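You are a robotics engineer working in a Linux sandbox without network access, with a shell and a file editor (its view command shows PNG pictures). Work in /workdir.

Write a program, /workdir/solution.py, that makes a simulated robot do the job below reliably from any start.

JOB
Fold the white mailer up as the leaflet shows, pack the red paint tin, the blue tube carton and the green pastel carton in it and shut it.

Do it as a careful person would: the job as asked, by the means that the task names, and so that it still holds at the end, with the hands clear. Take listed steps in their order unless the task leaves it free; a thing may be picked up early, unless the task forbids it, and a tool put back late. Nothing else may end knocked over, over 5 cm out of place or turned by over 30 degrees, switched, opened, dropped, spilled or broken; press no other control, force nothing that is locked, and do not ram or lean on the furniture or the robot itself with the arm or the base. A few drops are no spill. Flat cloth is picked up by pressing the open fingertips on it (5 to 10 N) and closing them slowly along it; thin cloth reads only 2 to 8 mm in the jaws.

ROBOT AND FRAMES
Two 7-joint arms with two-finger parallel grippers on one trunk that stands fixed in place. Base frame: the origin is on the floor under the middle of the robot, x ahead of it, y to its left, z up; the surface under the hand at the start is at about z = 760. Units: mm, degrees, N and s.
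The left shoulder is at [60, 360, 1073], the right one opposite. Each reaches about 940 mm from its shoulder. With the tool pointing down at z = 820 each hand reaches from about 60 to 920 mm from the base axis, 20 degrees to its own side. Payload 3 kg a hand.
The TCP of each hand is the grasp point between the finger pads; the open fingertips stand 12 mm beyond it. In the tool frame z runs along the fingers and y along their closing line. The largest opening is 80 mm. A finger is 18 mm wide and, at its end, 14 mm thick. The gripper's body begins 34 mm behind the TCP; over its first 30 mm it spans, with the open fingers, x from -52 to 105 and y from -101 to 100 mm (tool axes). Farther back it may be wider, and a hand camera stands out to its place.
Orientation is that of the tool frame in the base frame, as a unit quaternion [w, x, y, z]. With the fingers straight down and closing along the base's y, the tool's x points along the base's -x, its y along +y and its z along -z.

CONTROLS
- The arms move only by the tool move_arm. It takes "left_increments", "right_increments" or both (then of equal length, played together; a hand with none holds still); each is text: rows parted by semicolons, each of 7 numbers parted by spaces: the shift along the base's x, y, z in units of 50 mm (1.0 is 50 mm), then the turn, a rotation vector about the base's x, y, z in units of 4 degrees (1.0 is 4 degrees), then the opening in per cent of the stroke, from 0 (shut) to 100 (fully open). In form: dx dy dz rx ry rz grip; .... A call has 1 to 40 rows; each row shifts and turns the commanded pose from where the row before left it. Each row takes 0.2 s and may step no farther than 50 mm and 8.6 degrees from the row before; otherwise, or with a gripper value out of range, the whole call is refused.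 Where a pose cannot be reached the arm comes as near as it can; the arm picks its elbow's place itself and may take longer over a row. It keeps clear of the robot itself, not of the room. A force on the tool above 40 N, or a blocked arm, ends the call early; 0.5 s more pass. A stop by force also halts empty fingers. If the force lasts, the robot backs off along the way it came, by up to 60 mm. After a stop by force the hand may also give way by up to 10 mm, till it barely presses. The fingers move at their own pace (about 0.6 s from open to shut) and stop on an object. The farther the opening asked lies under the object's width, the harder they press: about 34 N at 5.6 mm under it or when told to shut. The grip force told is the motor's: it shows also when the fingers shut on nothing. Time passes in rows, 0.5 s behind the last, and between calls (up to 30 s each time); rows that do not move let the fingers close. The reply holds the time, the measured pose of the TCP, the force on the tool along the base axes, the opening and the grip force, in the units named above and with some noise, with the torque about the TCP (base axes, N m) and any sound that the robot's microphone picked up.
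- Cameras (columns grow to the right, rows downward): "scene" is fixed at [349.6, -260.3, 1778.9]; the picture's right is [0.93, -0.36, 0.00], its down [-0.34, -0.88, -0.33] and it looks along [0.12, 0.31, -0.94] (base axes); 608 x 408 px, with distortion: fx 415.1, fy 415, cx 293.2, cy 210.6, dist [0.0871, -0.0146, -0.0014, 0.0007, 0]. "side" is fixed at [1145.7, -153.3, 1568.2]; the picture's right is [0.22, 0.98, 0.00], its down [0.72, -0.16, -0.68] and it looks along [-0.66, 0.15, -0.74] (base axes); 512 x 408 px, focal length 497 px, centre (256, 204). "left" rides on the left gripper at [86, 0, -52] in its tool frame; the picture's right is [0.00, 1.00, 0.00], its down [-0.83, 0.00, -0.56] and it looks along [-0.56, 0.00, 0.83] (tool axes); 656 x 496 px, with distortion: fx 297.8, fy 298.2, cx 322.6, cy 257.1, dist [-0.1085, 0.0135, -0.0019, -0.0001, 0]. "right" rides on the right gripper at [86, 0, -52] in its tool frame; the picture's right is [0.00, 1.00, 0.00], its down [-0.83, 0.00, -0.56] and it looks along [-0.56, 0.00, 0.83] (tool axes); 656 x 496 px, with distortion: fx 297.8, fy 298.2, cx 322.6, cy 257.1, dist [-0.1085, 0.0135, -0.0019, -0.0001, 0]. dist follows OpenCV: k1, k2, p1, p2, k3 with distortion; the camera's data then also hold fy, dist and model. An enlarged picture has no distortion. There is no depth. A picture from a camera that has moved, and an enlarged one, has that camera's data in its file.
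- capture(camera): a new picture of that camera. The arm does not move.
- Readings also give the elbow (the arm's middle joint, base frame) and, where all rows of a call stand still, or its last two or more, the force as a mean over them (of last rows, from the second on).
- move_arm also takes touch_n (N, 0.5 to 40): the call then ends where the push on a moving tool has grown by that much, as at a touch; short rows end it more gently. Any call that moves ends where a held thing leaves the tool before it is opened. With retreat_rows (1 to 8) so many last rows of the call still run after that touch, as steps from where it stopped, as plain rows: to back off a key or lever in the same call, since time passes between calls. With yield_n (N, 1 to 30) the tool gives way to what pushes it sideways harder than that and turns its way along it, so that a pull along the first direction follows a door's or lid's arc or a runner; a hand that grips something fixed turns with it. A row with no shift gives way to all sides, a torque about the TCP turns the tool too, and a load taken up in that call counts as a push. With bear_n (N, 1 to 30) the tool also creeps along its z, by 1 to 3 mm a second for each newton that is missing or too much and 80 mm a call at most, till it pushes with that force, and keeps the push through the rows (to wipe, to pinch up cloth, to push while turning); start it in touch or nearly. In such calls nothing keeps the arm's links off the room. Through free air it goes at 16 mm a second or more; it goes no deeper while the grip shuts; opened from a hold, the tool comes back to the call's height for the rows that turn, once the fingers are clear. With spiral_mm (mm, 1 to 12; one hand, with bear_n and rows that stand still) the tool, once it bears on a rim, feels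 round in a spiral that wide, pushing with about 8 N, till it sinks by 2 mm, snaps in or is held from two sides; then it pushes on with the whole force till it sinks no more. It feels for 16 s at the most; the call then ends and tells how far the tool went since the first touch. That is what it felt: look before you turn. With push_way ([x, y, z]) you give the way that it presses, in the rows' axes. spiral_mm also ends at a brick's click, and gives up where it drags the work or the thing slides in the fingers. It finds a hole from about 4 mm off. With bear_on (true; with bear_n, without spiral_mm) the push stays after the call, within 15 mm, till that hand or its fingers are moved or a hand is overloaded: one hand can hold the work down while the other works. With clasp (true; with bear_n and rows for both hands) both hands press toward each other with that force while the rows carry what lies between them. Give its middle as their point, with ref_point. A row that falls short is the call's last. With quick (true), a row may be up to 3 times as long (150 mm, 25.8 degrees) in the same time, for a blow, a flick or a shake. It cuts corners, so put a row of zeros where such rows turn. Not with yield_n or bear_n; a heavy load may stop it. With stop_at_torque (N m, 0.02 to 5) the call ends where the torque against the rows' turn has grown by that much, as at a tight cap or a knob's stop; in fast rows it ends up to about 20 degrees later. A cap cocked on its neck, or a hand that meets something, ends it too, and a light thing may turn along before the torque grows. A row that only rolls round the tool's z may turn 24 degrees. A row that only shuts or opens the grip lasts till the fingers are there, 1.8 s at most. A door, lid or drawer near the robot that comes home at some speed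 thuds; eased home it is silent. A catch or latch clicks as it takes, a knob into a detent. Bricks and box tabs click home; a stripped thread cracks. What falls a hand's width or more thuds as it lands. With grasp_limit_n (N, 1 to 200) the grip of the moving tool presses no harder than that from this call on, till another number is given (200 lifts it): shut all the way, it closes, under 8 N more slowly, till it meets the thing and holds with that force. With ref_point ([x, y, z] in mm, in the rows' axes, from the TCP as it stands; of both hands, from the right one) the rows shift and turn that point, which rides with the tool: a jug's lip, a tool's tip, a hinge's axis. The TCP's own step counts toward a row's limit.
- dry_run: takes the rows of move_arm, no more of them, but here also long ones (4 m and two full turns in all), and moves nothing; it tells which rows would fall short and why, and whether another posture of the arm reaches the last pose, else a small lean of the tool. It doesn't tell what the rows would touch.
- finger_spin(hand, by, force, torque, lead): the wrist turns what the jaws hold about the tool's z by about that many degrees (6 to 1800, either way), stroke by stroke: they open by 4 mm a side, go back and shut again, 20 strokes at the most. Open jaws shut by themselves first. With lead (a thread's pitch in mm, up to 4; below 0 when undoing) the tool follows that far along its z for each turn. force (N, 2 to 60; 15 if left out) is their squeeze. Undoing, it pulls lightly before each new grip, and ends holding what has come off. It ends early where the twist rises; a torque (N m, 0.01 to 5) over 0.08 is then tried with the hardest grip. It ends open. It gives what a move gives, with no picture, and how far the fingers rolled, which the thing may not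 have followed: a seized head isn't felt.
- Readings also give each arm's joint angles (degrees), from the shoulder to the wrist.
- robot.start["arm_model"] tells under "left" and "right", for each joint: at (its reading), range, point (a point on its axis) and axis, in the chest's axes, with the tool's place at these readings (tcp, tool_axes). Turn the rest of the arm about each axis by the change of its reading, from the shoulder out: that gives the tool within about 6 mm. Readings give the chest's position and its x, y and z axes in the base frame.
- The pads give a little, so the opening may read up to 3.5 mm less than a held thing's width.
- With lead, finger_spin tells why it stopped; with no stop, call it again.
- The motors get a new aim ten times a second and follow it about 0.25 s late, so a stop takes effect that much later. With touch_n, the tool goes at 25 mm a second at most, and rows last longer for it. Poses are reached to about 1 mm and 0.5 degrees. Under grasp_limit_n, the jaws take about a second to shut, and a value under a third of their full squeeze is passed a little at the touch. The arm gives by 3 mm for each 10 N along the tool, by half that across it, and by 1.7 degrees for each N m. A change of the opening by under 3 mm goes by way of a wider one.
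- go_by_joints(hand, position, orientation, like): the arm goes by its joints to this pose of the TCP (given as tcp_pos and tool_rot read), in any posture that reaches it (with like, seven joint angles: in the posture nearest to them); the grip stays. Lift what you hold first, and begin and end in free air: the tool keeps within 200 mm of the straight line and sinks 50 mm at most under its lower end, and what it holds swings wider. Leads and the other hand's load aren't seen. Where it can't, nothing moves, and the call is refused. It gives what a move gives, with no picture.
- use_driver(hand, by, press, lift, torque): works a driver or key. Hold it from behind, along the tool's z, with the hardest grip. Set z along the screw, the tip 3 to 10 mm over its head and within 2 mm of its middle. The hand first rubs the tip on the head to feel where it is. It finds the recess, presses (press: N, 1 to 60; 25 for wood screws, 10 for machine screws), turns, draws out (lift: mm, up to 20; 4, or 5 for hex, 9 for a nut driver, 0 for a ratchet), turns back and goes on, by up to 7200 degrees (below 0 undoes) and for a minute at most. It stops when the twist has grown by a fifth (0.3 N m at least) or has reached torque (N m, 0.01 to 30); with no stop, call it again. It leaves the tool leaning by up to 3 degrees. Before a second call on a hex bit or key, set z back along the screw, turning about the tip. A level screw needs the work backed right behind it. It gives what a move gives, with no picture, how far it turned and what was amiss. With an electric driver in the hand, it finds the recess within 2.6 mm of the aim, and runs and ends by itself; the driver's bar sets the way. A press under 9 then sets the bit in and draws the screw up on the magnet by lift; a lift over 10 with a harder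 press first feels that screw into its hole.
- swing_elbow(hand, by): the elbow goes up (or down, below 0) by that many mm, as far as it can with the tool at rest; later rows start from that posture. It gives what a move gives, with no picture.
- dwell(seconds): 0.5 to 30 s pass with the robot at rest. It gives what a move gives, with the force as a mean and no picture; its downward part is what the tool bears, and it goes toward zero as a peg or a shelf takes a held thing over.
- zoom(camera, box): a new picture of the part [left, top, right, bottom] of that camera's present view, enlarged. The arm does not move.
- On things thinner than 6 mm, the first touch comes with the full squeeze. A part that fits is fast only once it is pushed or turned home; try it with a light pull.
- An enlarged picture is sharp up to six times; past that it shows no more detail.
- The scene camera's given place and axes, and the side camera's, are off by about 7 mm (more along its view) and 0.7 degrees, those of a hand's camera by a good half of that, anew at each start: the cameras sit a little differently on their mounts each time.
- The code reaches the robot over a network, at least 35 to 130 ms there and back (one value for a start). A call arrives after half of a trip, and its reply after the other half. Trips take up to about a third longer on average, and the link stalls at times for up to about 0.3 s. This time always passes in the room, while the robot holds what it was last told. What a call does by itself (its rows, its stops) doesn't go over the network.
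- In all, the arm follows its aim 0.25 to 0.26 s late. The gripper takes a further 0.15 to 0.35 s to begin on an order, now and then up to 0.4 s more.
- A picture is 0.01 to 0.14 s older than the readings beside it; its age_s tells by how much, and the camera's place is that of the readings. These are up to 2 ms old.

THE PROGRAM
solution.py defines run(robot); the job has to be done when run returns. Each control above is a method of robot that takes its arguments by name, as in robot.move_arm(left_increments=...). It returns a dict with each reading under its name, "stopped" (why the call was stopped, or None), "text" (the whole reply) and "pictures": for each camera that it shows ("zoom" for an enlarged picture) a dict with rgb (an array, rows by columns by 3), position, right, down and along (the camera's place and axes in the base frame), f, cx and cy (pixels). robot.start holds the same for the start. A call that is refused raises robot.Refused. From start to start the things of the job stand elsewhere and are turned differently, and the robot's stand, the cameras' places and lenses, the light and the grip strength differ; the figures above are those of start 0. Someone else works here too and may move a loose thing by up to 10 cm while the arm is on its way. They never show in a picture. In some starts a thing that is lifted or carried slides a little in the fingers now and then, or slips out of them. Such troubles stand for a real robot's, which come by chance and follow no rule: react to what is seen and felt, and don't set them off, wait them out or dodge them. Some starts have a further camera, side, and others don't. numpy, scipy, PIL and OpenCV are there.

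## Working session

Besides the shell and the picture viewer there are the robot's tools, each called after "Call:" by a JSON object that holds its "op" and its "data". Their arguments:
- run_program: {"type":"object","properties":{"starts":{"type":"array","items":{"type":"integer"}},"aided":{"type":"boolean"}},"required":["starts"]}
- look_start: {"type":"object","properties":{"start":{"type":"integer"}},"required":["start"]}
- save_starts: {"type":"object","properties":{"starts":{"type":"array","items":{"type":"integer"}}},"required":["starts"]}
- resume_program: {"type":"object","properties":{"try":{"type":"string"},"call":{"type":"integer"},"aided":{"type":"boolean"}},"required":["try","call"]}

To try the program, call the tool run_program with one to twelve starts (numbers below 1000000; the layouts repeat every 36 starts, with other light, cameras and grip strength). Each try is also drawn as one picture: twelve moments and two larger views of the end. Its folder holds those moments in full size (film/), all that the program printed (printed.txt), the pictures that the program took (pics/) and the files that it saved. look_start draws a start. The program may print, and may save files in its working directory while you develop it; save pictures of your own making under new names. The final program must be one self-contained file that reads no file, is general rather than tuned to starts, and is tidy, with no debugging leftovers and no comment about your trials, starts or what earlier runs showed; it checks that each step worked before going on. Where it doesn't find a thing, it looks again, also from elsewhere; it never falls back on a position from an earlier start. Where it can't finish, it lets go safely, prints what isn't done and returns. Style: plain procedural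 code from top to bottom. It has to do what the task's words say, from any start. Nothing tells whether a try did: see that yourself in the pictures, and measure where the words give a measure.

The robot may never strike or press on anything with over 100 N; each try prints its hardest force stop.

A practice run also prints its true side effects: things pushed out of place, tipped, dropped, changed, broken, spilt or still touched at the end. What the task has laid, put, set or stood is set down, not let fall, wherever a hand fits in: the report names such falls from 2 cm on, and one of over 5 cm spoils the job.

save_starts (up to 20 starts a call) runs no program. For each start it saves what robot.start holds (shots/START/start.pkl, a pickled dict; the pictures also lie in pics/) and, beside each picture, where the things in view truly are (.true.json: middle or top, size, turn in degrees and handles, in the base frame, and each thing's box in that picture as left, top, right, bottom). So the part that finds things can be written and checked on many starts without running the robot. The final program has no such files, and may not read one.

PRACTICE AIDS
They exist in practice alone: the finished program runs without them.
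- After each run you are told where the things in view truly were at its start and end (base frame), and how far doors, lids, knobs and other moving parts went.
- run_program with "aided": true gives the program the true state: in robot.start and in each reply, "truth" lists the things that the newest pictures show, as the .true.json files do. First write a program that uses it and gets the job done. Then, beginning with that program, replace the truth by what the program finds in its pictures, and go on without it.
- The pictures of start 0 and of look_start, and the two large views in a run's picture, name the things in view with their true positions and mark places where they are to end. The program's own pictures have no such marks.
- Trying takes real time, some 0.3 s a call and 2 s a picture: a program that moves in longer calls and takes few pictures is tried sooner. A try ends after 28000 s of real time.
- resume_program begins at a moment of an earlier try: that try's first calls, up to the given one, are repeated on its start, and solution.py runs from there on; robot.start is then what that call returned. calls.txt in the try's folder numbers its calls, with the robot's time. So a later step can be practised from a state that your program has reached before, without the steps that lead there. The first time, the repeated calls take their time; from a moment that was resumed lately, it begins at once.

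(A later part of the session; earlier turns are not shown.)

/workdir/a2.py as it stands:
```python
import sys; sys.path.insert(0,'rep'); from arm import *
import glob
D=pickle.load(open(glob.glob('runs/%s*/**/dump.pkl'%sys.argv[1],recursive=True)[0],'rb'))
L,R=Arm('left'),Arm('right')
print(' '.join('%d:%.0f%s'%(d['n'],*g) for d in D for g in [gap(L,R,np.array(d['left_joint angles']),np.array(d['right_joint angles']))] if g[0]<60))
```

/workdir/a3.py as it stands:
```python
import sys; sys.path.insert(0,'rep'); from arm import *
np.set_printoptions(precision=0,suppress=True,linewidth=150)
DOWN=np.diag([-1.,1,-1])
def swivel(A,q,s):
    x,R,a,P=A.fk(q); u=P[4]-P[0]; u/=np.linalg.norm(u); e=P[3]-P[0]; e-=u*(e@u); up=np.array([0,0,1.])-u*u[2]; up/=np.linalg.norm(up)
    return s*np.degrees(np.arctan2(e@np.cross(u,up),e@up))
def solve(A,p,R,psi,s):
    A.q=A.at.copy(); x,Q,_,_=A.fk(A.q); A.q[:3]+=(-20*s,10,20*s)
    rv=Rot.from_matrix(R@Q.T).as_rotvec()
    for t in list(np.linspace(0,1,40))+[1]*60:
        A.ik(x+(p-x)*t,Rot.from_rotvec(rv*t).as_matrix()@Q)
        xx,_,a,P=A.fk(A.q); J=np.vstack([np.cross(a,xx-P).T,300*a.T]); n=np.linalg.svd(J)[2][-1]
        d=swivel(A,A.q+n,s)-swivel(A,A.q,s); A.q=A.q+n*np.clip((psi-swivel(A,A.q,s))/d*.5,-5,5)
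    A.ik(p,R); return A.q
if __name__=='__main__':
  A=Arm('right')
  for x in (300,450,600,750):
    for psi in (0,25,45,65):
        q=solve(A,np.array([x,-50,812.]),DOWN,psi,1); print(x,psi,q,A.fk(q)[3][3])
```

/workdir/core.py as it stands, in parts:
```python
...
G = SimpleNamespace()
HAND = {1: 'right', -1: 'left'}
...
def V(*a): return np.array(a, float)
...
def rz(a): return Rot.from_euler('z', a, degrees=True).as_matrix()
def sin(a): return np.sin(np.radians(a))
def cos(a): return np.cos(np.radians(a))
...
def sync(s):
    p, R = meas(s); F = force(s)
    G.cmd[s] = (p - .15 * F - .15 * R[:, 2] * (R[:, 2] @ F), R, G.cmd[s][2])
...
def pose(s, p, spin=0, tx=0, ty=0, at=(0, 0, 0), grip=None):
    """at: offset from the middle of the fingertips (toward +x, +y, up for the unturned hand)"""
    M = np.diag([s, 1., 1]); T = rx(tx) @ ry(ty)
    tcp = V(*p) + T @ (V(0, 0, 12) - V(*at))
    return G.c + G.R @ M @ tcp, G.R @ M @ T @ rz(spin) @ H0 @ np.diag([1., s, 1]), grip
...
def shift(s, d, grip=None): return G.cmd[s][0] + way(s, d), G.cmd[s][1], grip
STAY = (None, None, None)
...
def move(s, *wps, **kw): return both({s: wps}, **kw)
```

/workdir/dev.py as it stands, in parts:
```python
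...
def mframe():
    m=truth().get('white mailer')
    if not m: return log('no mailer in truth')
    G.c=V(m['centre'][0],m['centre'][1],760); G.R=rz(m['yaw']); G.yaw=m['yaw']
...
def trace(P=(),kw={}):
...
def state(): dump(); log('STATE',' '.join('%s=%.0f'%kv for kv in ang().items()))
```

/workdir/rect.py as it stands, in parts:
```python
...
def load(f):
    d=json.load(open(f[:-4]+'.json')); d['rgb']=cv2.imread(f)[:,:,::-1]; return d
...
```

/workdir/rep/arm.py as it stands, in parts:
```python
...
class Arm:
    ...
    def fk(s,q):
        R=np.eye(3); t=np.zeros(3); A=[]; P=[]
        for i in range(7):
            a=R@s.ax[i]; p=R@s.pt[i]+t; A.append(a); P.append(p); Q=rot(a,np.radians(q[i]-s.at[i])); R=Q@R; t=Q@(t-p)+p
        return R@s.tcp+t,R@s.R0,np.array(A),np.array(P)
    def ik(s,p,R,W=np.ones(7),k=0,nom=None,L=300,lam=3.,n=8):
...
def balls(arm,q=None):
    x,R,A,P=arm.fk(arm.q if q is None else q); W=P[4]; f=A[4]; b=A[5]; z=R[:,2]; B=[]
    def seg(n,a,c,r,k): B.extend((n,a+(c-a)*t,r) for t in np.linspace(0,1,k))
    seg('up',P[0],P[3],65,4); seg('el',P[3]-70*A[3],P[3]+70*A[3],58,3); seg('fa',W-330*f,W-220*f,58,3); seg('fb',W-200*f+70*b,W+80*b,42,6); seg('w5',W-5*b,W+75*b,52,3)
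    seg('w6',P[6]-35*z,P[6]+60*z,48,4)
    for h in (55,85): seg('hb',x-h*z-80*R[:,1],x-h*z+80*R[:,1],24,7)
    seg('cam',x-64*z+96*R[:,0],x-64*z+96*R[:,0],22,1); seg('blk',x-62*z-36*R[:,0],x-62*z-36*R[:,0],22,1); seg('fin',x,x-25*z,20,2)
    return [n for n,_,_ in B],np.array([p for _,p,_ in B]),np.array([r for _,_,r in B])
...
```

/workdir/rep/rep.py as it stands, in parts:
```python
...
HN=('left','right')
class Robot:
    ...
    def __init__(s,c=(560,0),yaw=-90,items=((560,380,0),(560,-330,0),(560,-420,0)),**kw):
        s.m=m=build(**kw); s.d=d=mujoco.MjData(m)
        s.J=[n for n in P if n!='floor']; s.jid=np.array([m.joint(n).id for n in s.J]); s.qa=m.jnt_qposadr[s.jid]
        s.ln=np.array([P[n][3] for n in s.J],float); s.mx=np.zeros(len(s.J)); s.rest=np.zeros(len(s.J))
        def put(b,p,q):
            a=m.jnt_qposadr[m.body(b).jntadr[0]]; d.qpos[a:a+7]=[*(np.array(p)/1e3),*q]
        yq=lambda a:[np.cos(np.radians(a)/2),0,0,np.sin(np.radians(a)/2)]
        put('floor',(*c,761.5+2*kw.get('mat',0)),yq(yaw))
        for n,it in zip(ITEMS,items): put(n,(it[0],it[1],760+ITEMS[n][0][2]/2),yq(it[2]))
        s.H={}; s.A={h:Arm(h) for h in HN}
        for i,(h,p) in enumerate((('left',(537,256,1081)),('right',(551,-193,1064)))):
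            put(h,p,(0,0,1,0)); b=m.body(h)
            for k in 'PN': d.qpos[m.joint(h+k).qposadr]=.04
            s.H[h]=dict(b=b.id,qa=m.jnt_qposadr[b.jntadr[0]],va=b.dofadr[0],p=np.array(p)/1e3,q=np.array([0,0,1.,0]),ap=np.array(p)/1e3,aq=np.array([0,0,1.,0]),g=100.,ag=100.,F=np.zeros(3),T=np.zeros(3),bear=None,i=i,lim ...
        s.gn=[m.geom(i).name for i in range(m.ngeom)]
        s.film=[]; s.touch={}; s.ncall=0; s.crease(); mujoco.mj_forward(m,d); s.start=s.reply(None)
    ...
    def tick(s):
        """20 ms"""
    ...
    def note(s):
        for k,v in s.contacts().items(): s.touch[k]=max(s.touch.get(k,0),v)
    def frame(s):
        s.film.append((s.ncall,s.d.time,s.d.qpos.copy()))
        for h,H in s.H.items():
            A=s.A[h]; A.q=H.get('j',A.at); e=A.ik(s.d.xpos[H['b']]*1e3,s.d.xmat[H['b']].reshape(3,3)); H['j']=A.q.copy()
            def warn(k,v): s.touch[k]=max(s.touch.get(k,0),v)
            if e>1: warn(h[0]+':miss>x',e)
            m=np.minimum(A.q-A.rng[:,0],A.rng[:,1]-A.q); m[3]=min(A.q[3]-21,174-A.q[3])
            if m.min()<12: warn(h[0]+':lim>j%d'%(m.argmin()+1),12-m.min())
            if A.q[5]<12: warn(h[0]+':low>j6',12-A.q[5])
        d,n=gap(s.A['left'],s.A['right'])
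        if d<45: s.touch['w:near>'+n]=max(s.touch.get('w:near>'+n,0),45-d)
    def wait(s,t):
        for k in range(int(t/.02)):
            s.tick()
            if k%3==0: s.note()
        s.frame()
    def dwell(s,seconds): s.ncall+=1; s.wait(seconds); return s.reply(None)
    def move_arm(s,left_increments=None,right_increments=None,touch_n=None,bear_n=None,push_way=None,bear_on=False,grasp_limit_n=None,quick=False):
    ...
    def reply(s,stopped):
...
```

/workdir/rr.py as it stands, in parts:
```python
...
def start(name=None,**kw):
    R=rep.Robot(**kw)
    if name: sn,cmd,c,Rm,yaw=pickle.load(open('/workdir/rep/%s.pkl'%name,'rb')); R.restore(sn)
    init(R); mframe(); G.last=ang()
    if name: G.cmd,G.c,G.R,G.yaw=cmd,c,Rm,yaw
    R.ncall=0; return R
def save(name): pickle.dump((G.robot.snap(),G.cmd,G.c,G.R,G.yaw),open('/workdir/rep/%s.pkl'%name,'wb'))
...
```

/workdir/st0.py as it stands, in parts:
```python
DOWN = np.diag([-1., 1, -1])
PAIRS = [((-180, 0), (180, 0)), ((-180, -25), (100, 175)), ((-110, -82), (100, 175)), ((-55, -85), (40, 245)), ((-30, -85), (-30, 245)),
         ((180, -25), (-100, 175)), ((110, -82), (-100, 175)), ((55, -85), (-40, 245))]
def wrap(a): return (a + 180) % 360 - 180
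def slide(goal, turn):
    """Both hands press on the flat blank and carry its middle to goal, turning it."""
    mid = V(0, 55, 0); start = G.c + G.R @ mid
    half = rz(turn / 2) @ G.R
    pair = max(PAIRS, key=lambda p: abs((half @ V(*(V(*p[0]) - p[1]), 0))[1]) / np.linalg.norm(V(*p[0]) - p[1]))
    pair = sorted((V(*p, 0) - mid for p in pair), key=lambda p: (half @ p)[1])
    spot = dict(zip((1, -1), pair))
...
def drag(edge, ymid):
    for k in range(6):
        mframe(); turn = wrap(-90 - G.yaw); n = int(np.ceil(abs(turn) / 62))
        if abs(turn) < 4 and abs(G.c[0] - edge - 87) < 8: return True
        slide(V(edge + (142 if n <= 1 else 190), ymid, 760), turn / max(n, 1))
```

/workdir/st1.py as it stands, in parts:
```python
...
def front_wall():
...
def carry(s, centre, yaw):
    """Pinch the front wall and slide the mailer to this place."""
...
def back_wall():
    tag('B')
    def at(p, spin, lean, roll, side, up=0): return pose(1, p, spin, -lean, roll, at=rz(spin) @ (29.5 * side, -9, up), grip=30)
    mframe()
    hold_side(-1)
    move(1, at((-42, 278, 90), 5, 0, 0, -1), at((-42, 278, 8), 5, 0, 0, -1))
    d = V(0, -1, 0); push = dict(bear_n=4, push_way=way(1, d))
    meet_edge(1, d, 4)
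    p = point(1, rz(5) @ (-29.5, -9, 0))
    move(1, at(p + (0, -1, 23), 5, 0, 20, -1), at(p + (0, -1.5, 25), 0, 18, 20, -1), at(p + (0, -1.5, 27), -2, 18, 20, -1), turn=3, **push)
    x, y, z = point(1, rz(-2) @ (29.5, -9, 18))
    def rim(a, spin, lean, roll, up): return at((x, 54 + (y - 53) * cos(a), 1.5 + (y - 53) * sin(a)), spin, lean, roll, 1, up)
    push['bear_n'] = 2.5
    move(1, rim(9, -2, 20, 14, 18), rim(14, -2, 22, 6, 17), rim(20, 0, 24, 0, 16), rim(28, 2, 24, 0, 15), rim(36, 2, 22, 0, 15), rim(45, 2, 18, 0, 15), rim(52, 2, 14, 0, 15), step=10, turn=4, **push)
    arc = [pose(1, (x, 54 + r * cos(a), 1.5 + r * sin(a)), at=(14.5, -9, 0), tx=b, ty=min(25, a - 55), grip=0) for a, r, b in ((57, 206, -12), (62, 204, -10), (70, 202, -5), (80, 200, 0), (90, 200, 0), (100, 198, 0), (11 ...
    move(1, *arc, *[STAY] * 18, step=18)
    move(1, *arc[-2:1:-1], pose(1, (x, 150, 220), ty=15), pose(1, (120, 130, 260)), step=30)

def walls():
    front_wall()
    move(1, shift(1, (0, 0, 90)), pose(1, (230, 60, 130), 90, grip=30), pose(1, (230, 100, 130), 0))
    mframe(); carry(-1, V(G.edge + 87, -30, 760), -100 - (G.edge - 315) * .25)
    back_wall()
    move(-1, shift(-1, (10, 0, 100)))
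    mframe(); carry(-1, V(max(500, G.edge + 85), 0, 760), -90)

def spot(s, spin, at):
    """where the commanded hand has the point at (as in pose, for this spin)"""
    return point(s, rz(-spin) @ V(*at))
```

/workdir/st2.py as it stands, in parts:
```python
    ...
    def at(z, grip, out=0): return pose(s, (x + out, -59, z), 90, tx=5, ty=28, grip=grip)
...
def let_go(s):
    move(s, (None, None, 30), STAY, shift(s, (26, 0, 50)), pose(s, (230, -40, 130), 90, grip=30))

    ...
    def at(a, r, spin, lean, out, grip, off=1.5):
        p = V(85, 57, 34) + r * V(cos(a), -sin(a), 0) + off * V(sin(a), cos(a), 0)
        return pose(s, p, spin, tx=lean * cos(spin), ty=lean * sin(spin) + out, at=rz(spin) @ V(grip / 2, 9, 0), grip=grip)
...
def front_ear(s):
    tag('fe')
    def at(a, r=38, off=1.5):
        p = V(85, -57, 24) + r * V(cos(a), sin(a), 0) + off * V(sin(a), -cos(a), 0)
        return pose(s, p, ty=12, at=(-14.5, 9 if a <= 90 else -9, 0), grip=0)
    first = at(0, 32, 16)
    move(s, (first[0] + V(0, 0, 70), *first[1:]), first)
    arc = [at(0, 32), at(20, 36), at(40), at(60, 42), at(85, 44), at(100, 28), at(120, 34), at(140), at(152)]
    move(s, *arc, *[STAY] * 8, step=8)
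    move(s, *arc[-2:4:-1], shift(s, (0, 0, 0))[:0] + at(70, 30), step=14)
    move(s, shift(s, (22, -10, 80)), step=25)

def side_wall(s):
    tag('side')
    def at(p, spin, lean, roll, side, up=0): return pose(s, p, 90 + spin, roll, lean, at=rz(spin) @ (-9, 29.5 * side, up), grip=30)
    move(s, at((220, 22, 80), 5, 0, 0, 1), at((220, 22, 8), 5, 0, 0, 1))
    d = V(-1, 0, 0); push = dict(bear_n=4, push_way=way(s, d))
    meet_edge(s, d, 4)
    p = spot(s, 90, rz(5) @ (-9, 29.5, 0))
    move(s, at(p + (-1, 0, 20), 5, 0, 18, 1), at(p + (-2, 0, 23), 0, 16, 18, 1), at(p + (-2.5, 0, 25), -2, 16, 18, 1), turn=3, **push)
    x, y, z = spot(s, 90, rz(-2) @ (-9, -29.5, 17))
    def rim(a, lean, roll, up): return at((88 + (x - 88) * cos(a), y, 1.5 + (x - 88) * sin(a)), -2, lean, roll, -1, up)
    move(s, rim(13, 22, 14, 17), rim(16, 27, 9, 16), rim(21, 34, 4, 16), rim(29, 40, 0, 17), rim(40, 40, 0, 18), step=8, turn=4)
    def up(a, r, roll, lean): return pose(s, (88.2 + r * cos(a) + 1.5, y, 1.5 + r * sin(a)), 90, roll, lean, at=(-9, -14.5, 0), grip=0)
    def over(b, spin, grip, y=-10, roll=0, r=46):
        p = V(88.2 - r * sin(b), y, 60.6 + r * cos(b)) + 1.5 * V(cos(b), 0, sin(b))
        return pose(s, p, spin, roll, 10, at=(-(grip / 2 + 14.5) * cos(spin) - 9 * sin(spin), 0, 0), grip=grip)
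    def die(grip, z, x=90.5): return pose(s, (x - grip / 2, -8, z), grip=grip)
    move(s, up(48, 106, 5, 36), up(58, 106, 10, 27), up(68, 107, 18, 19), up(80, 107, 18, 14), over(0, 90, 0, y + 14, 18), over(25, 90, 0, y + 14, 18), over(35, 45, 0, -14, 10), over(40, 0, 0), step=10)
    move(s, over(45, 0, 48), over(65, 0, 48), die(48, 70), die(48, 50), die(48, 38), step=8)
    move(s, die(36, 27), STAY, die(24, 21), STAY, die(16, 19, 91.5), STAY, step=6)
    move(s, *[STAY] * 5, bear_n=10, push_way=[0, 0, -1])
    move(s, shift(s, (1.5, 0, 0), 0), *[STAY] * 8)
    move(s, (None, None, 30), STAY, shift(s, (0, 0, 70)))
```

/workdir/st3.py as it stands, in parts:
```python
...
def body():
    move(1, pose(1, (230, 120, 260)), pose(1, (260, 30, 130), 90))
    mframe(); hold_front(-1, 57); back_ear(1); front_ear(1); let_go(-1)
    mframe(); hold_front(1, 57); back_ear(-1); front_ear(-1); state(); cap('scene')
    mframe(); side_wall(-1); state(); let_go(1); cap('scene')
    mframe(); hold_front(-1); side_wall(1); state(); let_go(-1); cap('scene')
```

```bash
cd /workdir && python3 - <<'E'
from a3 import *
import json
for h,s in (('right',1),('left',-1)):
    A=Arm(h)
    for spin in (0,45,90):
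        R=Rot.from_euler('z',s*spin,degrees=True).as_matrix()@DOWN
        q=solve(A,np.array([500,-280*s,960.]),R,45,s); print(h,spin,q,A.fk(q)[3][3])
T=json.load(open('shots/0/pics/000_scene.true.json'))
for t in (T if isinstance(T,list) else T['things']):
    if 'inside' in t['name'] or 'tin' in t['name']: print(t)
E
```

```text
right 0 [ 92. -44. -80. 141. -52.  61.  48.] [ 149. -567. 1309.]
right 45 [ 92. -44. -80. 141. -52.  61.   3.] [ 149. -567. 1309.]
right 90 [ 92. -44. -80. 141. -52.  61. -42.] [ 149. -567. 1309.]
left 0 [ 92. -44. -80. 141. -52.  61.  48.] [ 149.  567. 1309.]
left 45 [ 92. -44. -80. 141. -52.  61.   3.] [ 149.  567. 1309.]
left 90 [ 92. -44. -80. 141. -52.  61. -42.] [ 149.  567. 1309.]
{'name': 'red paint tin', 'centre': [487.0, 376.0, 769.0], 'size': [110.0, 44.0, 18.0], 'yaw': -70.0, 'tilt': 0, 'foot_top_z': [760.0, 778.0], 'box': [237, 97, 274, 134]}
{'name': 'white mailer inside', 'top': [517.0, 67.0, 764.0], 'size': [132.0, 81.0], 'yaw': -82.0}
```

```bash
cd /workdir && python3 - <<'E'
from a3 import *
import a3
A=Arm('right')
def go(p,R,psi):
    x,Q,_,_=A.fk(A.q); rv=Rot.from_matrix(R@Q.T).as_rotvec()
    for t in list(np.linspace(0,1,40))+[1]*30:
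        A.ik(x+(p-x)*t,Rot.from_rotvec(rv*t).as_matrix()@Q)
        if psi is None: continue
        xx,_,a,P=A.fk(A.q); J=np.vstack([np.cross(a,xx-P).T,300*a.T]); n=np.linalg.svd(J)[2][-1]
        d=swivel(A,A.q+n,1)-swivel(A,A.q,1); A.q=A.q+n*np.clip((psi-swivel(A,A.q,1))/d*.5,-5,5)
    A.ik(p,R); return A.q.copy()
solve(A,np.array([590,-50,812.]),DOWN,45,1)
R45=Rot.from_euler('z',45,degrees=True).as_matrix()@DOWN
for psi in (35,45,55):
    q=go(np.array([540,-250,960.]),R45,psi); print(psi,q,A.fk(q)[3][3])
    for p in ((590,-50,812),(400,-60,790),(590,-220,780),(750,0,790),(450,-450,780)):
        A.q=q.copy(); r=go(np.array(p,float),DOWN,None); print('   ',p,r,round(swivel(A,r,1)),A.fk(r)[3][3])
    A.q=q
E
```

```text
35 [-76.  34.  91. 134. -43.  55.  -2.] [ 183. -510. 1336.]
    (590, -50, 812) [-16.  48.  49. 109. -50.  47.  61.] 34 [ 339. -373. 1243.]
    (400, -60, 790) [-16.  32.  49. 140. -57.  29.  81.] 24 [ 284. -360. 1311.]
    (590, -220, 780) [-35.  45.  47. 122. -56.  39.  51.] 32 [ 309. -462. 1258.]
    (750, 0, 790) [  5.  74.  44.  55. -47.  66.  43.] 42 [ 374. -274. 1102.]
    (450, -450, 780) [-77.  31.  52. 148. -67.  26.  34.] 25 [ 169. -549. 1316.]
45 [-75.  44.  92. 133. -52.  62.   4.] [ 196. -547. 1304.]
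    (590, -50, 812) [-20.  53.  55. 108. -57.  51.  64.] 41 [ 348. -395. 1224.]
    (400, -60, 790) [-25.  40.  57. 139. -66.  36.  86.] 33 [ 304. -396. 1288.]
    (590, -220, 780) [-42.  51.  54. 121. -64.  45.  55.] 40 [ 311. -493. 1234.]
    (750, 0, 790) [  3.  77.  50.  54. -53.  68.  45.] 49 [ 376. -280. 1094.]
    (450, -450, 780) [-88.  41.  61. 147. -76.  36.  39.] 36 [ 142. -594. 1285.]
55 [-74.  53.  94. 132. -59.  69.   8.] [ 208. -578. 1266.]
    (590, -50, 812) [-25.  60.  62. 108. -65.  57.  68.] 50 [ 356. -419. 1197.]
    (400, -60, 790) [-32.  50.  65. 138. -75.  46.  90.] 45 [ 323. -439. 1249.]
    (590, -220, 780) [-48.  59.  62. 120. -72.  52.  58.] 50 [ 310. -526. 1202.]
    (750, 0, 790) [  1.  80.  57.  54. -61.  71.  46.] 56 [ 378. -287. 1085.]
    (450, -450, 780) [-95.  52.  67. 146. -84.  47.  41.] 49 [ 112. -635. 1241.]
```

```bash
cd /workdir
python3 - <<'E'
s=open('rep/rep.py').read()
s=s.replace("    def dwell(s,seconds)",'''    def go_by_joints(s,hand,position,orientation,like):
        s.ncall+=1; H=s.H[hand]; H['bear']=None; p0=H['p'].copy(); q0=H['q'].copy(); e=np.zeros(3); mujoco.mju_subQuat(e,np.array(orientation,float),q0)
        for t in np.linspace(0,1,100):
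            H['p']=p0+(np.array(position)/1e3-p0)*t; q=q0.copy(); mujoco.mju_quatIntegrate(q,e,t); H['q']=q; s.tick(); s.note()
        for k in range(20): s.tick()
        H['j']=np.array(like,float); s.wait(.1); return s.reply(None)
    def dwell(s,seconds)''')
open('rep/rep.py','w').write(s)
s=open('core.py').read()
s+='''DOWN = np.diag([-1., 1, -1])
POSTURE = V(-75, 44, 92, 133, -52, 62, 49)
def home(s, spin=45):
    """Take the hand to its own side, with the elbow outward."""
    p, R = V(540, -250 * s, 960), rz(s * spin) @ DOWN
    move(s, (p, R, None)); like = POSTURE - V(0, 0, 0, 0, 0, 0, spin)
    if np.abs(G.r[HAND[s] + '_joint angles'] - like).max() > 15:
        G.r = G.robot.go_by_joints(hand=HAND[s], position=list(p), orientation=list(np.roll(Rot.from_matrix(R).as_quat(), 1)), like=list(like)); G.n += 1
        sync(s); trace([s])
'''
open('core.py','w').write(s)
s=open('st0.py').read().replace("DOWN = np.diag([-1., 1, -1])\n","")
open('st0.py','w').write(s)
s=open('st1.py').read()
a=s.index("    def rim(a, spin"); b=s.index("    arc = [pose(1, (x, 54")
s=s[:a]+'''    def rim(a, spin, lean, roll, up): return at((x, 54 + (y - 54) * cos(a), 1.5 + (y - 54) * sin(a)), spin, lean, roll, 1, up)
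    move(1, rim(9, -2, 22, 14, 17), rim(13, -2, 25, 6, 16), rim(20, 0, 27, 0, 15), rim(28, 2, 28, 0, 15), rim(36, 2, 28, 0, 15), rim(45, 2, 25, 0, 15), rim(52, 2, 20, 0, 15), step=10, turn=4)
'''+s[b:]
s=s.replace("((57, 206, -12), (62, 204, -10), (70, 202, -5)","((57, 204, -18), (62, 202, -15), (70, 201, -8)")
a=s.index("def walls():"); b=s.index("def spot(")
s=s[:a]+'''def walls():
    home(1, 90); home(-1, 0)
    front_wall()
    move(1, shift(1, (0, 0, 90))); home(1, 0)
    mframe(); carry(-1, V(G.edge + 87, -30, 760), -100 - (G.edge - 315) * .25)
    back_wall()
    move(-1, shift(-1, (10, 0, 100)))
    mframe(); carry(-1, V(min(590, G.edge + 225), 0, 760), -90)

'''+s[b:]
s=s.replace("pose(1, (x, 150, 220), ty=15), pose(1, (120, 130, 260)), step=30)","pose(1, (x, 150, 220), ty=15), pose(1, (120, 150, 240)), pose(1, (240, 120, 220)), step=30)\n    home(1, 90)")
open('st1.py','w').write(s)
s=open('st2.py').read()
s=s.replace("shift(s, (26, 0, 50)), pose(s, (230, -40, 130), 90, grip=30))","shift(s, (26, 0, 50)), pose(s, (200, -50, 140), 90, grip=30))\n    home(s, 90)")
s=s.replace("move(s, shift(s, (22, -10, 80)), step=25)","move(s, shift(s, (22, -10, 80)), step=25)\n    home(s, 90)")
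s=s.replace("move(s, (None, None, 30), STAY, shift(s, (0, 0, 70)))","move(s, (None, None, 30), STAY, shift(s, (0, 0, 70)), shift(s, (60, -50, 100)))\n    home(s, 90)")
open('st2.py','w').write(s)
s=open('st3.py').read()
s=s.replace("    move(1, pose(1, (230, 120, 260)), pose(1, (260, 30, 130), 90))\n","")
open('st3.py','w').write(s)
E
cat > t1.py <<'E'
from rr import *
E_=int(sys.argv[1]); KW=dict(edge=E_,mat=1,mu_f=.6,mu_t=.35)
R=start(c=(E_+150,66),yaw=-82,items=((E_+100,480,0),(E_+100,-430,0),(E_+100,-520,0)),**KW); G.edge=E_; home(1); home(-1); drag(E_,0); mframe(); walls(); state(); save('B%d'%E_)
body(); save('S%d'%E_)
E
for e in 315 365 465; do python3 t1.py $e > v/t1_$e.txt & done; wait; for e in 315 365 465; do echo == $e; cat v/t1_$e.txt | sed 's/|.*F([^)]*)//; s/[lr]:\(pad\|fin\)[^ ]*//g' | grep 'near\|j[0-9]\|miss\|STATE\|STOP [fb]' | cut -c1-170; done
```

```text
== 315
#12 t30 F (0 0 0)0/0  l:lim>j4:1 l:low>j6:18
#13 t32  (0 0 0)0/0  l:low>j6:18
#14 t34  (0 1 0)0/0    l:low>j6:18 l:lim>j3:0
#15 t36  (0 1 0)0/0  l:low>j6:18
#16 t43  (0 1 0)-1/0  l:low>j6:15 w:near>w6-hb:30
#17 t45  (0 2 0)-1/0  l:low>j6:15 w:near>w6-hb:26
#19 t52  (0 1 0)-1/0  r:lim>j7:12 r:miss>x:461 r:lim>j2:12
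#23 t63 B (0 0 0)0/0  l:low>j6:5
#24 t65  (0 0 0)0/0  l:low>j6:5
#25 t67  (-1 0 0)0/0  l:low>j6:5
#26 t68  (-1 0 0)0/0  STOP touch l:low>j6:5
#27 t70  (-1 0 0)0/0  l:low>j6:5
#28 t71  (-1 0 0)0/0  l:low>j6:5
#29 t75  (-1 -2 0)-1/0  l:low>j6:5 
#30 t80  (0 -3 0)-1/0   l:low>j6:5 
#31 t88  (0 -4 0)-1/0   l:low>j6:5 r:lim>j7:6 r:low>j6:6
#32 t94  (0 -4 0)-1/0  l:low>j6:5 r:lim>j7:3 r:low>j6:5
#33 t97  (0 -4 0)-1/0  l:low>j6:5
#34 t100  (0 -4 0)-1/0  l:low>j6:5
#35 t101  (0 -4 0)-1/0  l:low>j6:4
STATE bw=79 fw=83 lbe=-0 lfe=-0 liw=0 llw=-0 low=0 lwt=-0 lid=-0 rbe=-0 rfe=-0 riw=0 rlw=-0 row=0 rwt=-0 tf=-0
#38 t110 hold (0 -1 0)0/0  w2.9 l:low>j6:15
#39 t111  (0 -1 0)0/0  w2.9 l:low>j6:15
#40 t113 be (0 -1 0)0/0  l:low>j6:15
#41 t120  (0 -1 0)0/0  l:low>j6:15 w:near>w6-hb:13 w:near>hb-hb:21
#42 t121  (0 -1 0)0/0  l:low>j6:15 w:near>hb-hb:17 w:near>w6-hb:12
#43 t122  (0 -1 0)0/0  l:low>j6:15 w:near>w6-hb:1
#44 t124 fe (0 -1 0)0/0  l:low>j6:15
#45 t130  (1 -1 0)0/0  l:low>j6:15  w:near>w6-hb:24
#46 t131  (1 -2 0)0/0  l:low>j6:15 w:near>w6-hb:21 
#47 t132  (1 -2 0)0/0  l:low>j6:15
#48 t135  (1 -2 0)0/0  l:low>j6:15
#49 t138  (1 -2 0)0/0  l:low>j6:15
#55 t154  (0 -1 0)0/0  w:near>hb-w6:13 w:near>hb-hb:21
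#56 t155  (0 -1 0)0/0  w:near>hb-hb:17 w:near>hb-w6:13
#57 t156  (0 -1 0)0/0  w:near>hb-w6:1 w:near>fa-w6:6
#58 t158 fe (0 -1 0)0/0  w:near>fa-w6:21 w:near>fa-fin:12
#59 t164  (-1 -1 0)0/0   w:near>fa-fin:27
#60 t165  (-1 -2 0)0/0  w:near>fa-fin:24 
#61 t166  (-1 -2 0)0/0  w:near>fa-fin:8 w:near>fa-w6:15
#62 t169  (-1 -2 0)0/0  w:near>fa-w6:13 w:near>fa-hb:0
STATE bw=79 fw=85 lbe=85 lfe=86 liw=0 llw=-0 low=-0 lwt=-0 lid=-0 rbe=85 rfe=86 riw=0 rlw=-0 row=0 rwt=-0 tf=-0
#70 t187  (1 1 0)0/0   w:near>fa-w6:99 w:near>fa-hb:101
#71 t190  (0 0 0)0/0  w:near>fa-hb:96
#72 t192  (0 0 0)0/0   w:near>fa-hb:89
#73 t194  (0 0 0)0/0  w:near>fa-hb:60 l:body>lwt:9
#74 t196  (0 0 0)0/0  w9.2  l:body>lwt:10  w:near>fa-hb:56
#75 t198  (0 0 0)0/0   l:body>lwt:10  w:near>fa-hb:96
#76 t201  (0 0 0)0/0  w:near>fa-hb:46
STATE bw=79 fw=85 lbe=85 lfe=86 liw=51 llw=-0 low=49 lwt=46 lid=-0 rbe=85 rfe=86 riw=0 rlw=-0 row=0 rwt=-0 tf=-0
#91 t232  (-30 5 8)11/8    w:near>blk-hb:7
#92 t235  (-40 9 1)14/1  STOP   w:near>w6-hb:21
#93 t236  (-40 9 1)14/1  w36.0 STOP   w:near>w6-hb:19
#94 t237  (-40 9 3)13/3  w:near>w6-hb:17
#95 t240  (-40 9 4)13/4  w:near>w6-hb:16
#96 t242  (-40 9 1)13/1  w:near>w6-hb:16 w:near>blk-hb:1
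STATE bw=79 fw=71 lbe=85 lfe=86 liw=51 llw=-0 low=49 lwt=46 lid=-0 rbe=85 rfe=86 riw=4 rlw=-0 row=49 rwt=45 tf=-0
== 365
#12 t30 F (0 0 0)0/0  l:lim>j7:12 l:miss>x:23 w:near>fb-hb:5
#13 t31  (0 0 0)0/0  l:miss>x:23 l:lim>j7:12 w:near>fb-hb:5
#14 t33  (0 1 0)0/0   l:miss>x:21 l:lim>j7:12 w:near>fb-hb:10
#15 t36  (0 1 0)0/0    l:miss>x:10 l:lim>j7:12 w:near>fb-hb:23
#16 t43  (0 1 0)-1/0  l:lim>j7:8 w:near>fb-hb:89
#17 t45  (0 2 0)-1/0  l:lim>j7:12 w:near>fb-hb:86
#18 t46  (0 2 0)-1/0  w:near>fb-hb:36
#19 t51  (0 2 0)-1/0  w:near>fb-hb:40 r:lim>j7:12 r:miss>x:461 r:lim>j2:12
#31 t89  (0 -3 0)-1/0   r:lim>j7:12 r:low>j6:12 r:miss>x:10
#32 t94  (0 -3 0)-1/0  r:lim>j7:9 r:low>j6:11
STATE bw=79 fw=83 lbe=-0 lfe=-0 liw=0 llw=-0 low=0 lwt=-0 lid=-0 rbe=-0 rfe=-0 riw=0 rlw=-0 row=0 rwt=-0 tf=-0
#41 t121  (0 -1 0)0/0  w:near>fa-hb:21 w:near>fa-fin:16 w:near>fa-w6:17 w:near>hb-hb:21
#42 t122  (0 -1 0)0/0  w:near>hb-hb:17 w:near>fa-fin:17
#43 t123  (0 -1 0)0/0  w:near>fa-fin:4
#45 t131  (1 -1 0)0/0   w:near>fa-hb:3 w:near>fa-fin:38
#46 t132  (1 -2 0)0/0  w:near>fa-fin:36  w:near>fa-hb:8
#54 t152  (0 -1 0)0/0  w:near>hb-w6:12 w:near>hb-hb:20
#55 t154  (0 -1 0)0/0  w:near>hb-hb:17 w:near>hb-w6:12
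#56 t155  (0 -1 0)0/0  w:near>hb-w6:1
#58 t162  (-1 -1 0)0/0   w:near>hb-w6:24
#59 t163  (-1 -2 0)0/0  w:near>hb-w6:21 
STATE bw=79 fw=85 lbe=85 lfe=86 liw=0 llw=-0 low=-0 lwt=-0 lid=-0 rbe=85 rfe=86 riw=0 rlw=-0 row=0 rwt=-0 tf=-0
#69 t185  (1 0 0)0/0   w:near>fa-w6:59 w:near>fa-hb:61
#70 t188  (0 -1 0)0/0  w:near>fa-hb:65
#71 t191  (0 0 0)0/0   w:near>fa-hb:53
#72 t192  (0 0 0)0/0  w:near>fa-hb:24 l:body>lwt:9
#73 t195  (0 0 0)0/0  w9.2  l:body>lwt:9  w:near>fa-hb:19
#74 t197  (0 0 0)0/0   l:body>lwt:9  w:near>fa-hb:55 w:near>fa-w6:13
#75 t200  (0 0 0)0/0  w:near>fa-hb:9
STATE bw=82 fw=85 lbe=90 lfe=90 liw=94 llw=-0 low=89 lwt=86 lid=-0 rbe=85 rfe=86 riw=0 rlw=-0 row=0 rwt=-0 tf=-0
#87 t225  (0 -1 0)0/0    w:near>blk-hb:5
#88 t228  (1 -2 0)0/0  w:near>fa-fin:50 w:near>fa-hb:31
#89 t230  (1 -2 0)0/0   w:near>fa-fin:53 w:near>fa-hb:53
#90 t232  (1 -2 0)0/0  w:near>fa-hb:57 r:body>rwt:6
#91 t234  (0 -2 0)0/0  w9.2  r:body>rwt:22  w:near>fa-hb:56
#92 t236  (1 -2 0)0/0   r:body>rwt:11  w:near>fa-hb:56 w:near>fa-fin:26
STATE bw=83 fw=85 lbe=89 lfe=89 liw=76 llw=-0 low=86 lwt=65 lid=-0 rbe=90 rfe=90 riw=89 rlw=-0 row=89 rwt=90 tf=-0
== 465
#12 t29 F (0 0 0)0/0  w:near>fb-hb:5
#13 t31  (0 0 0)0/0  w:near>fb-hb:6
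#14 t33  (0 1 0)0/0   w:near>fb-hb:16
#15 t36  (0 1 0)0/0   w:near>fb-hb:31
#16 t42  (0 1 0)-1/0  w:near>fb-hb:89
#17 t45  (0 2 0)-1/0  w:near>fb-hb:88 w:near>fa-w6:34
#18 t46  (0 2 0)-1/0  w:near>fa-w6:34 w:near>fb-hb:36
#19 t51  (0 2 0)-1/0  w:near>fb-hb:44 w:near>hb-hb:10 r:lim>j7:12 r:miss>x:461 r:lim>j2:12
#27 t71  (-1 0 0)0/0  w:near>fa-hb:4
#28 t72  (-1 0 0)0/0  w:near>fa-hb:4
#29 t76  (-1 -2 0)-1/0  w:near>fa-hb:3 
#31 t89  (0 -3 0)-1/0   r:lim>j7:12 r:miss>x:11 r:low>j6:11
#32 t95  (0 -3 0)-1/0  r:lim>j7:10 r:low>j6:10
STATE bw=79 fw=83 lbe=-0 lfe=-0 liw=0 llw=-0 low=0 lwt=-0 lid=-0 rbe=-0 rfe=-0 riw=0 rlw=-0 row=0 rwt=-0 tf=-0
#41 t123  (0 -1 0)0/0  w:near>fa-hb:16 w:near>w6-hb:12 w:near>fa-fin:11 w:near>hb-hb:20
#42 t124  (0 -1 0)0/0  w:near>hb-hb:17 w:near>w6-hb:12 w:near>fa-fin:10
#43 t125  (0 -1 0)0/0  w:near>w6-hb:1
#45 t132  (1 -1 0)0/0   w:near>fa-fin:32
#46 t134  (1 -2 0)0/0  w:near>fa-fin:30  w:near>fa-hb:4
#54 t154  (0 -1 0)0/0  l:low>j6:2 w:near>hb-w6:12 w:near>hb-hb:20
#55 t155  (0 -1 0)0/0  w:near>hb-hb:17 w:near>hb-w6:12
#56 t156  (0 -1 0)0/0  w:near>hb-w6:1
#58 t163  (-1 -1 0)0/0   w:near>hb-w6:24
#59 t165  (-1 -1 0)0/0  w:near>hb-w6:21 
STATE bw=79 fw=85 lbe=85 lfe=86 liw=0 llw=-0 low=-0 lwt=-0 lid=-0 rbe=85 rfe=86 riw=0 rlw=-0 row=0 rwt=-0 tf=-0
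#69 t187  (1 0 0)0/0   w:near>fa-w6:44 w:near>fa-hb:48
#70 t190  (0 -1 0)0/0  w:near>fa-hb:56
#71 t192  (0 0 0)0/0   w:near>fa-hb:42 w:near>hb-w6:16
#72 t194  (0 0 0)0/0  w:near>hb-w6:15 l:body>lwt:9
#73 t196  (1 0 0)0/0  w9.2  l:body>lwt:9  w:near>hb-w6:13
#74 t198  (0 0 0)0/0   l:body>lwt:10  w:near>hb-w6:13 w:near>fa-hb:43 w:near>fa-w6:2
STATE bw=79 fw=85 lbe=85 lfe=86 liw=51 llw=-0 low=49 lwt=46 lid=-0 rbe=85 rfe=86 riw=0 rlw=-0 row=0 rwt=-0 tf=-0
#89 t229  (-30 4 8)11/8    w:near>blk-hb:7
#90 t232  (-41 9 1)14/1  STOP   w:near>w6-hb:19 w:near>fa-hb:21
#91 t233  (-41 9 2)14/2  w36.0 STOP   w:near>fa-hb:19
#92 t235  (-41 9 3)14/3  w:near>fa-hb:17
#93 t237  (-40 9 4)14/5  w:near>w6-hb:16 w:near>fa-hb:16
#94 t239  (-40 10 0)14/0  w:near>fa-hb:17 w:near>w6-hb:12 w:near>blk-hb:1
STATE bw=79 fw=70 lbe=85 lfe=86 liw=51 llw=-0 low=49 lwt=46 lid=-0 rbe=85 rfe=86 riw=4 rlw=-0 row=49 rwt=45 tf=-0
```

```bash
cd /workdir && python3 - <<'E'
s=open('rep/arm.py').read()
s=s.replace("W=P[4]; f=A[4]; b=A[5];","W=P[4]; f=A[4]*np.sign(A[4]@(P[4]-P[3])); b=A[5];")
open('rep/arm.py','w').write(s)
s=open('st1.py').read()
s=s.replace("home(1, 90); home(-1, 0)","home(1); home(-1)").replace("move(1, shift(1, (0, 0, 90))); home(1, 0)","move(1, shift(1, (0, 0, 90))); home(1)").replace("home(1, 90)","home(1)")
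open('st1.py','w').write(s)
s=open('st2.py').read().replace("home(s, 90)","home(s)")
open('st2.py','w').write(s)
s=open('rep/rep.py').read()
s=s.replace("H['j']=A.q.copy()\n","H['j']=A.q.copy(); s.path[h].append((len(s.film),s.ncall,s.d.xpos[H['b']]*1e3,s.d.xmat[H['b']].reshape(3,3).copy()))\n").replace("s.H={}; s.A=","s.H={}; s.path={h:[] for h in HN}; s.A=")
open('rep/rep.py','w').write(s)
E
python3 a2.py 026; python3 -c "
import pickle; a=pickle.load(open('shots/0/start.pkl','rb'))['arm_model']['left']; print(a['axis'],a['range'])"
echo "pickle.dump((R.path,[(d['n'],d['tag']) for d in G.dump if d['tag']]),open('rep/path%d.pkl'%E_,'wb'))" >> t1.py
for e in 315 365 465; do python3 t1.py $e > v/t1_$e.txt & done; wait
cat > a4.py <<'E'
from a3 import *
A=Arm('right')
def go(p,R,psi):
    x,Q,_,_=A.fk(A.q); rv=Rot.from_matrix(R@Q.T).as_rotvec()
    for t in list(np.linspace(0,1,40))+[1]*30:
        A.ik(x+(p-x)*t,Rot.from_rotvec(rv*t).as_matrix()@Q)
        xx,_,a,P=A.fk(A.q); J=np.vstack([np.cross(a,xx-P).T,300*a.T]); n=np.linalg.svd(J)[2][-1]
        d=swivel(A,A.q+n,1)-swivel(A,A.q,1); A.q=A.q+n*np.clip((psi-swivel(A,A.q,1))/d*.5,-5,5)
    A.ik(p,R); return A.q.copy()
solve(A,np.array([590,-50,812.]),DOWN,45,1)
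R45=Rot.from_euler('z',45,degrees=True).as_matrix()@DOWN
PS={psi:go(np.array([540,-250,960.]),R45,psi) for psi in (65,55,45,35,25,15)}
if len(sys.argv)<2: print(PS)
for e in sys.argv[1:]:
    path,tags=pickle.load(open('rep/path%s.pkl'%e,'rb')); print('==',e,tags)
    for h,s in (('right',1),('left',-1)):
        A=Arm(h); segs=[]; last=True
        for i,n,p,R in path[h]:
            at=np.linalg.norm(p-(540,-250*s,960))<3
            if not at and last: segs.append([])
            if not at and (not segs[-1] or np.linalg.norm(p-segs[-1][-1][1])>1): segs[-1].append((n,p,R))
            last=at
        for sg in segs[1:]:
            o=[]
            for psi,q in PS.items():
                A.q=q.copy(); Q=[]; E=0
                for n,p,R in sg: E=max(E,A.ik(p,R)); Q.append(A.q.copy())
                Q=np.array(Q); m=np.minimum(Q-A.rng[:,0],A.rng[:,1]-Q).min(0); m[[3,5]]=99
                o.append('%d:%3.0f j%d%3.0f%s'%(psi,Q[:,5].min(),m.argmin()+1,m.min(),'!' if E>1 else ' '))
            print(h[0],sg[0][0],sg[-1][0],' '.join(o))
E
python3 a4.py; python3 a4.py 315 465
```

```text
4:5hb-hb 7:4hb-hb 11:10hb-w6 15:17hb-hb 20:45w5-w5 29:50blk-hb 30:50blk-hb 31:17w6-hb
[[0.0, 0.0, -1.0], [0.1086, 0.9941, 0.0], [0.1828, -0.02, -0.9829], [0.2065, 0.9783, 0.0185], [-0.8621, 0.173, 0.4763], [0.1967, 0.9805, -0.0001], [0.0001, 0.0, 1.0]] [[-164.0, 164.0], [-99.0, 99.0], [-164.0, 164.0], [6.0, 174.0], [-164.0, 164.0], [-33.0, 179.0], [-209.0, 119.0]]
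{65: array([-73.,  63.,  96., 131., -66.,  76.,  12.]), 55: array([-74.,  53.,  94., 132., -59.,  69.,   8.]), 45: array([-75.,  44.,  92., 133., -52.,  62.,   4.]), 35: array([-76.,  34.,  91., 134., -43.,  55.,  -2.]), 25: array([-77.,  24.,  91., 135., -33.,  50.,  -9.]), 15: array([-78.,  15.,  91., 136., -21.,  46., -17.])}
== 315 [(12, 'F'), (20, 'carry'), (22, 'B'), (34, 'carry'), (36, 'hold'), (38, 'be'), (42, 'fe'), (50, 'hold'), (52, 'be'), (56, 'fe'), (63, 'side'), (79, 'hold'), (81, 'side')]
r 5 10 65: 49 j7 36  55: 37 j7 37  45: 27 j7 41  35: 20 j7 46  25: 17 j3 24  15: 15 j7 52 
r 12 19 65: 69 j2 22  55: 63 j2 28  45: 58 j2 34  35: 51 j2 40  25: 44 j2 47  15: 39 j2 53 
r 24 32 65: 33 j7  3  55: 10 j7  4  45: -4 j2 26  35: -5 j2 30  25: -5 j2 33  15: -5 j2 35 
r 38 46 65: 48 j2  7  55: 39 j2 18  45: 28 j2 26  35: 14 j2 34  25: -4 j2 41  15: -8 j2 47 
r 50 76 65: 45 j2 13  55: 36 j2 23  45: 26 j2 33  35: 14 j2 45  25:  3 j2 56  15: -2 j2 61 
r 79 93 65: 42 j2  8  55: 34 j2 15  45: 25 j2 21  35: 16 j2 27  25:  6 j2 31  15: -2 j2 33 
l 5 11 65: 54 j2 35  55: 41 j7 36  45: 29 j7 40  35: 19 j3 47  25: 17 j3 33  15: 14 j3 15 
l 12 48 65: 54 j7  0! 55: 35 j7  0! 45: -6 j3 15  35: -6 j3 14  25: -6 j3 10  15: -5 j3  0 
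l 52 60 65: 48 j2  7  55: 39 j2 18  45: 28 j2 26  35: 14 j2 34  25: -4 j2 41  15: -8 j2 47 
l 62 74 65: 43 j2  8  55: 34 j2 15  45: 25 j2 22  35: 15 j2 27  25:  6 j2 31  15: -3 j2 34 
l 77 96 65: 46 j2 15  55: 37 j2 25  45: 26 j2 36  35: 15 j2 48  25:  4 j2 57  15: -1 j2 64 
== 465 [(12, 'F'), (20, 'carry'), (22, 'B'), (35, 'carry'), (37, 'hold'), (39, 'be'), (43, 'fe'), (50, 'hold'), (52, 'be'), (56, 'fe'), (62, 'side'), (78, 'hold'), (80, 'side')]
r 5 10 65: 56 j2 28  55: 47 j2 36  45: 40 j2 42  35: 34 j2 46  25: 31 j2 49  15: 29 j2 51 
r 12 19 65: 72 j2 17  55: 67 j2 22  45: 60 j2 27  35: 54 j2 31  25: 49 j2 35  15: 45 j2 39 
r 24 32 65:  1 j7  0! 55:  1 j7  0! 45:  1 j7  0! 35:  1 j7  0! 25:  1 j7  0! 15:  1 j7  0!
r 39 47 65: 48 j2  9  55: 38 j2 17  45: 28 j2 24  35: 16 j2 30  25:  4 j2 37  15: -1 j2 42 
r 50 75 65: 46 j2 12  55: 38 j2 21  45: 29 j2 30  35: 19 j2 40  25: 11 j2 49  15:  5 j2 55 
r 78 90 65: 44 j2  6  55: 36 j2 12  45: 28 j2 18  35: 19 j2 23  25: 11 j2 27  15:  5 j2 30 
l 5 11 65: 59 j2 32  55: 50 j2 41  45: 42 j2 49  35: 36 j2 55  25: 32 j2 59  15: 30 j2 61 
l 12 49 65: 39 j7 13  55: 30 j7 12  45: 21 j7 12  35: 14 j7 13  25: 10 j7 14  15:  9 j7 15 
l 52 60 65: 48 j2  9  55: 38 j2 16  45: 28 j2 23  35: 17 j2 30  25:  5 j2 36  15: -1 j2 42 
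l 61 73 65: 44 j2  5  55: 36 j2 12  45: 29 j2 17  35: 20 j2 22  25: 13 j2 26  15:  6 j2 29 
l 76 93 65: 46 j2 12  55: 38 j2 21  45: 29 j2 30  35: 20 j2 39  25: 12 j2 48  15:  7 j2 54 
```

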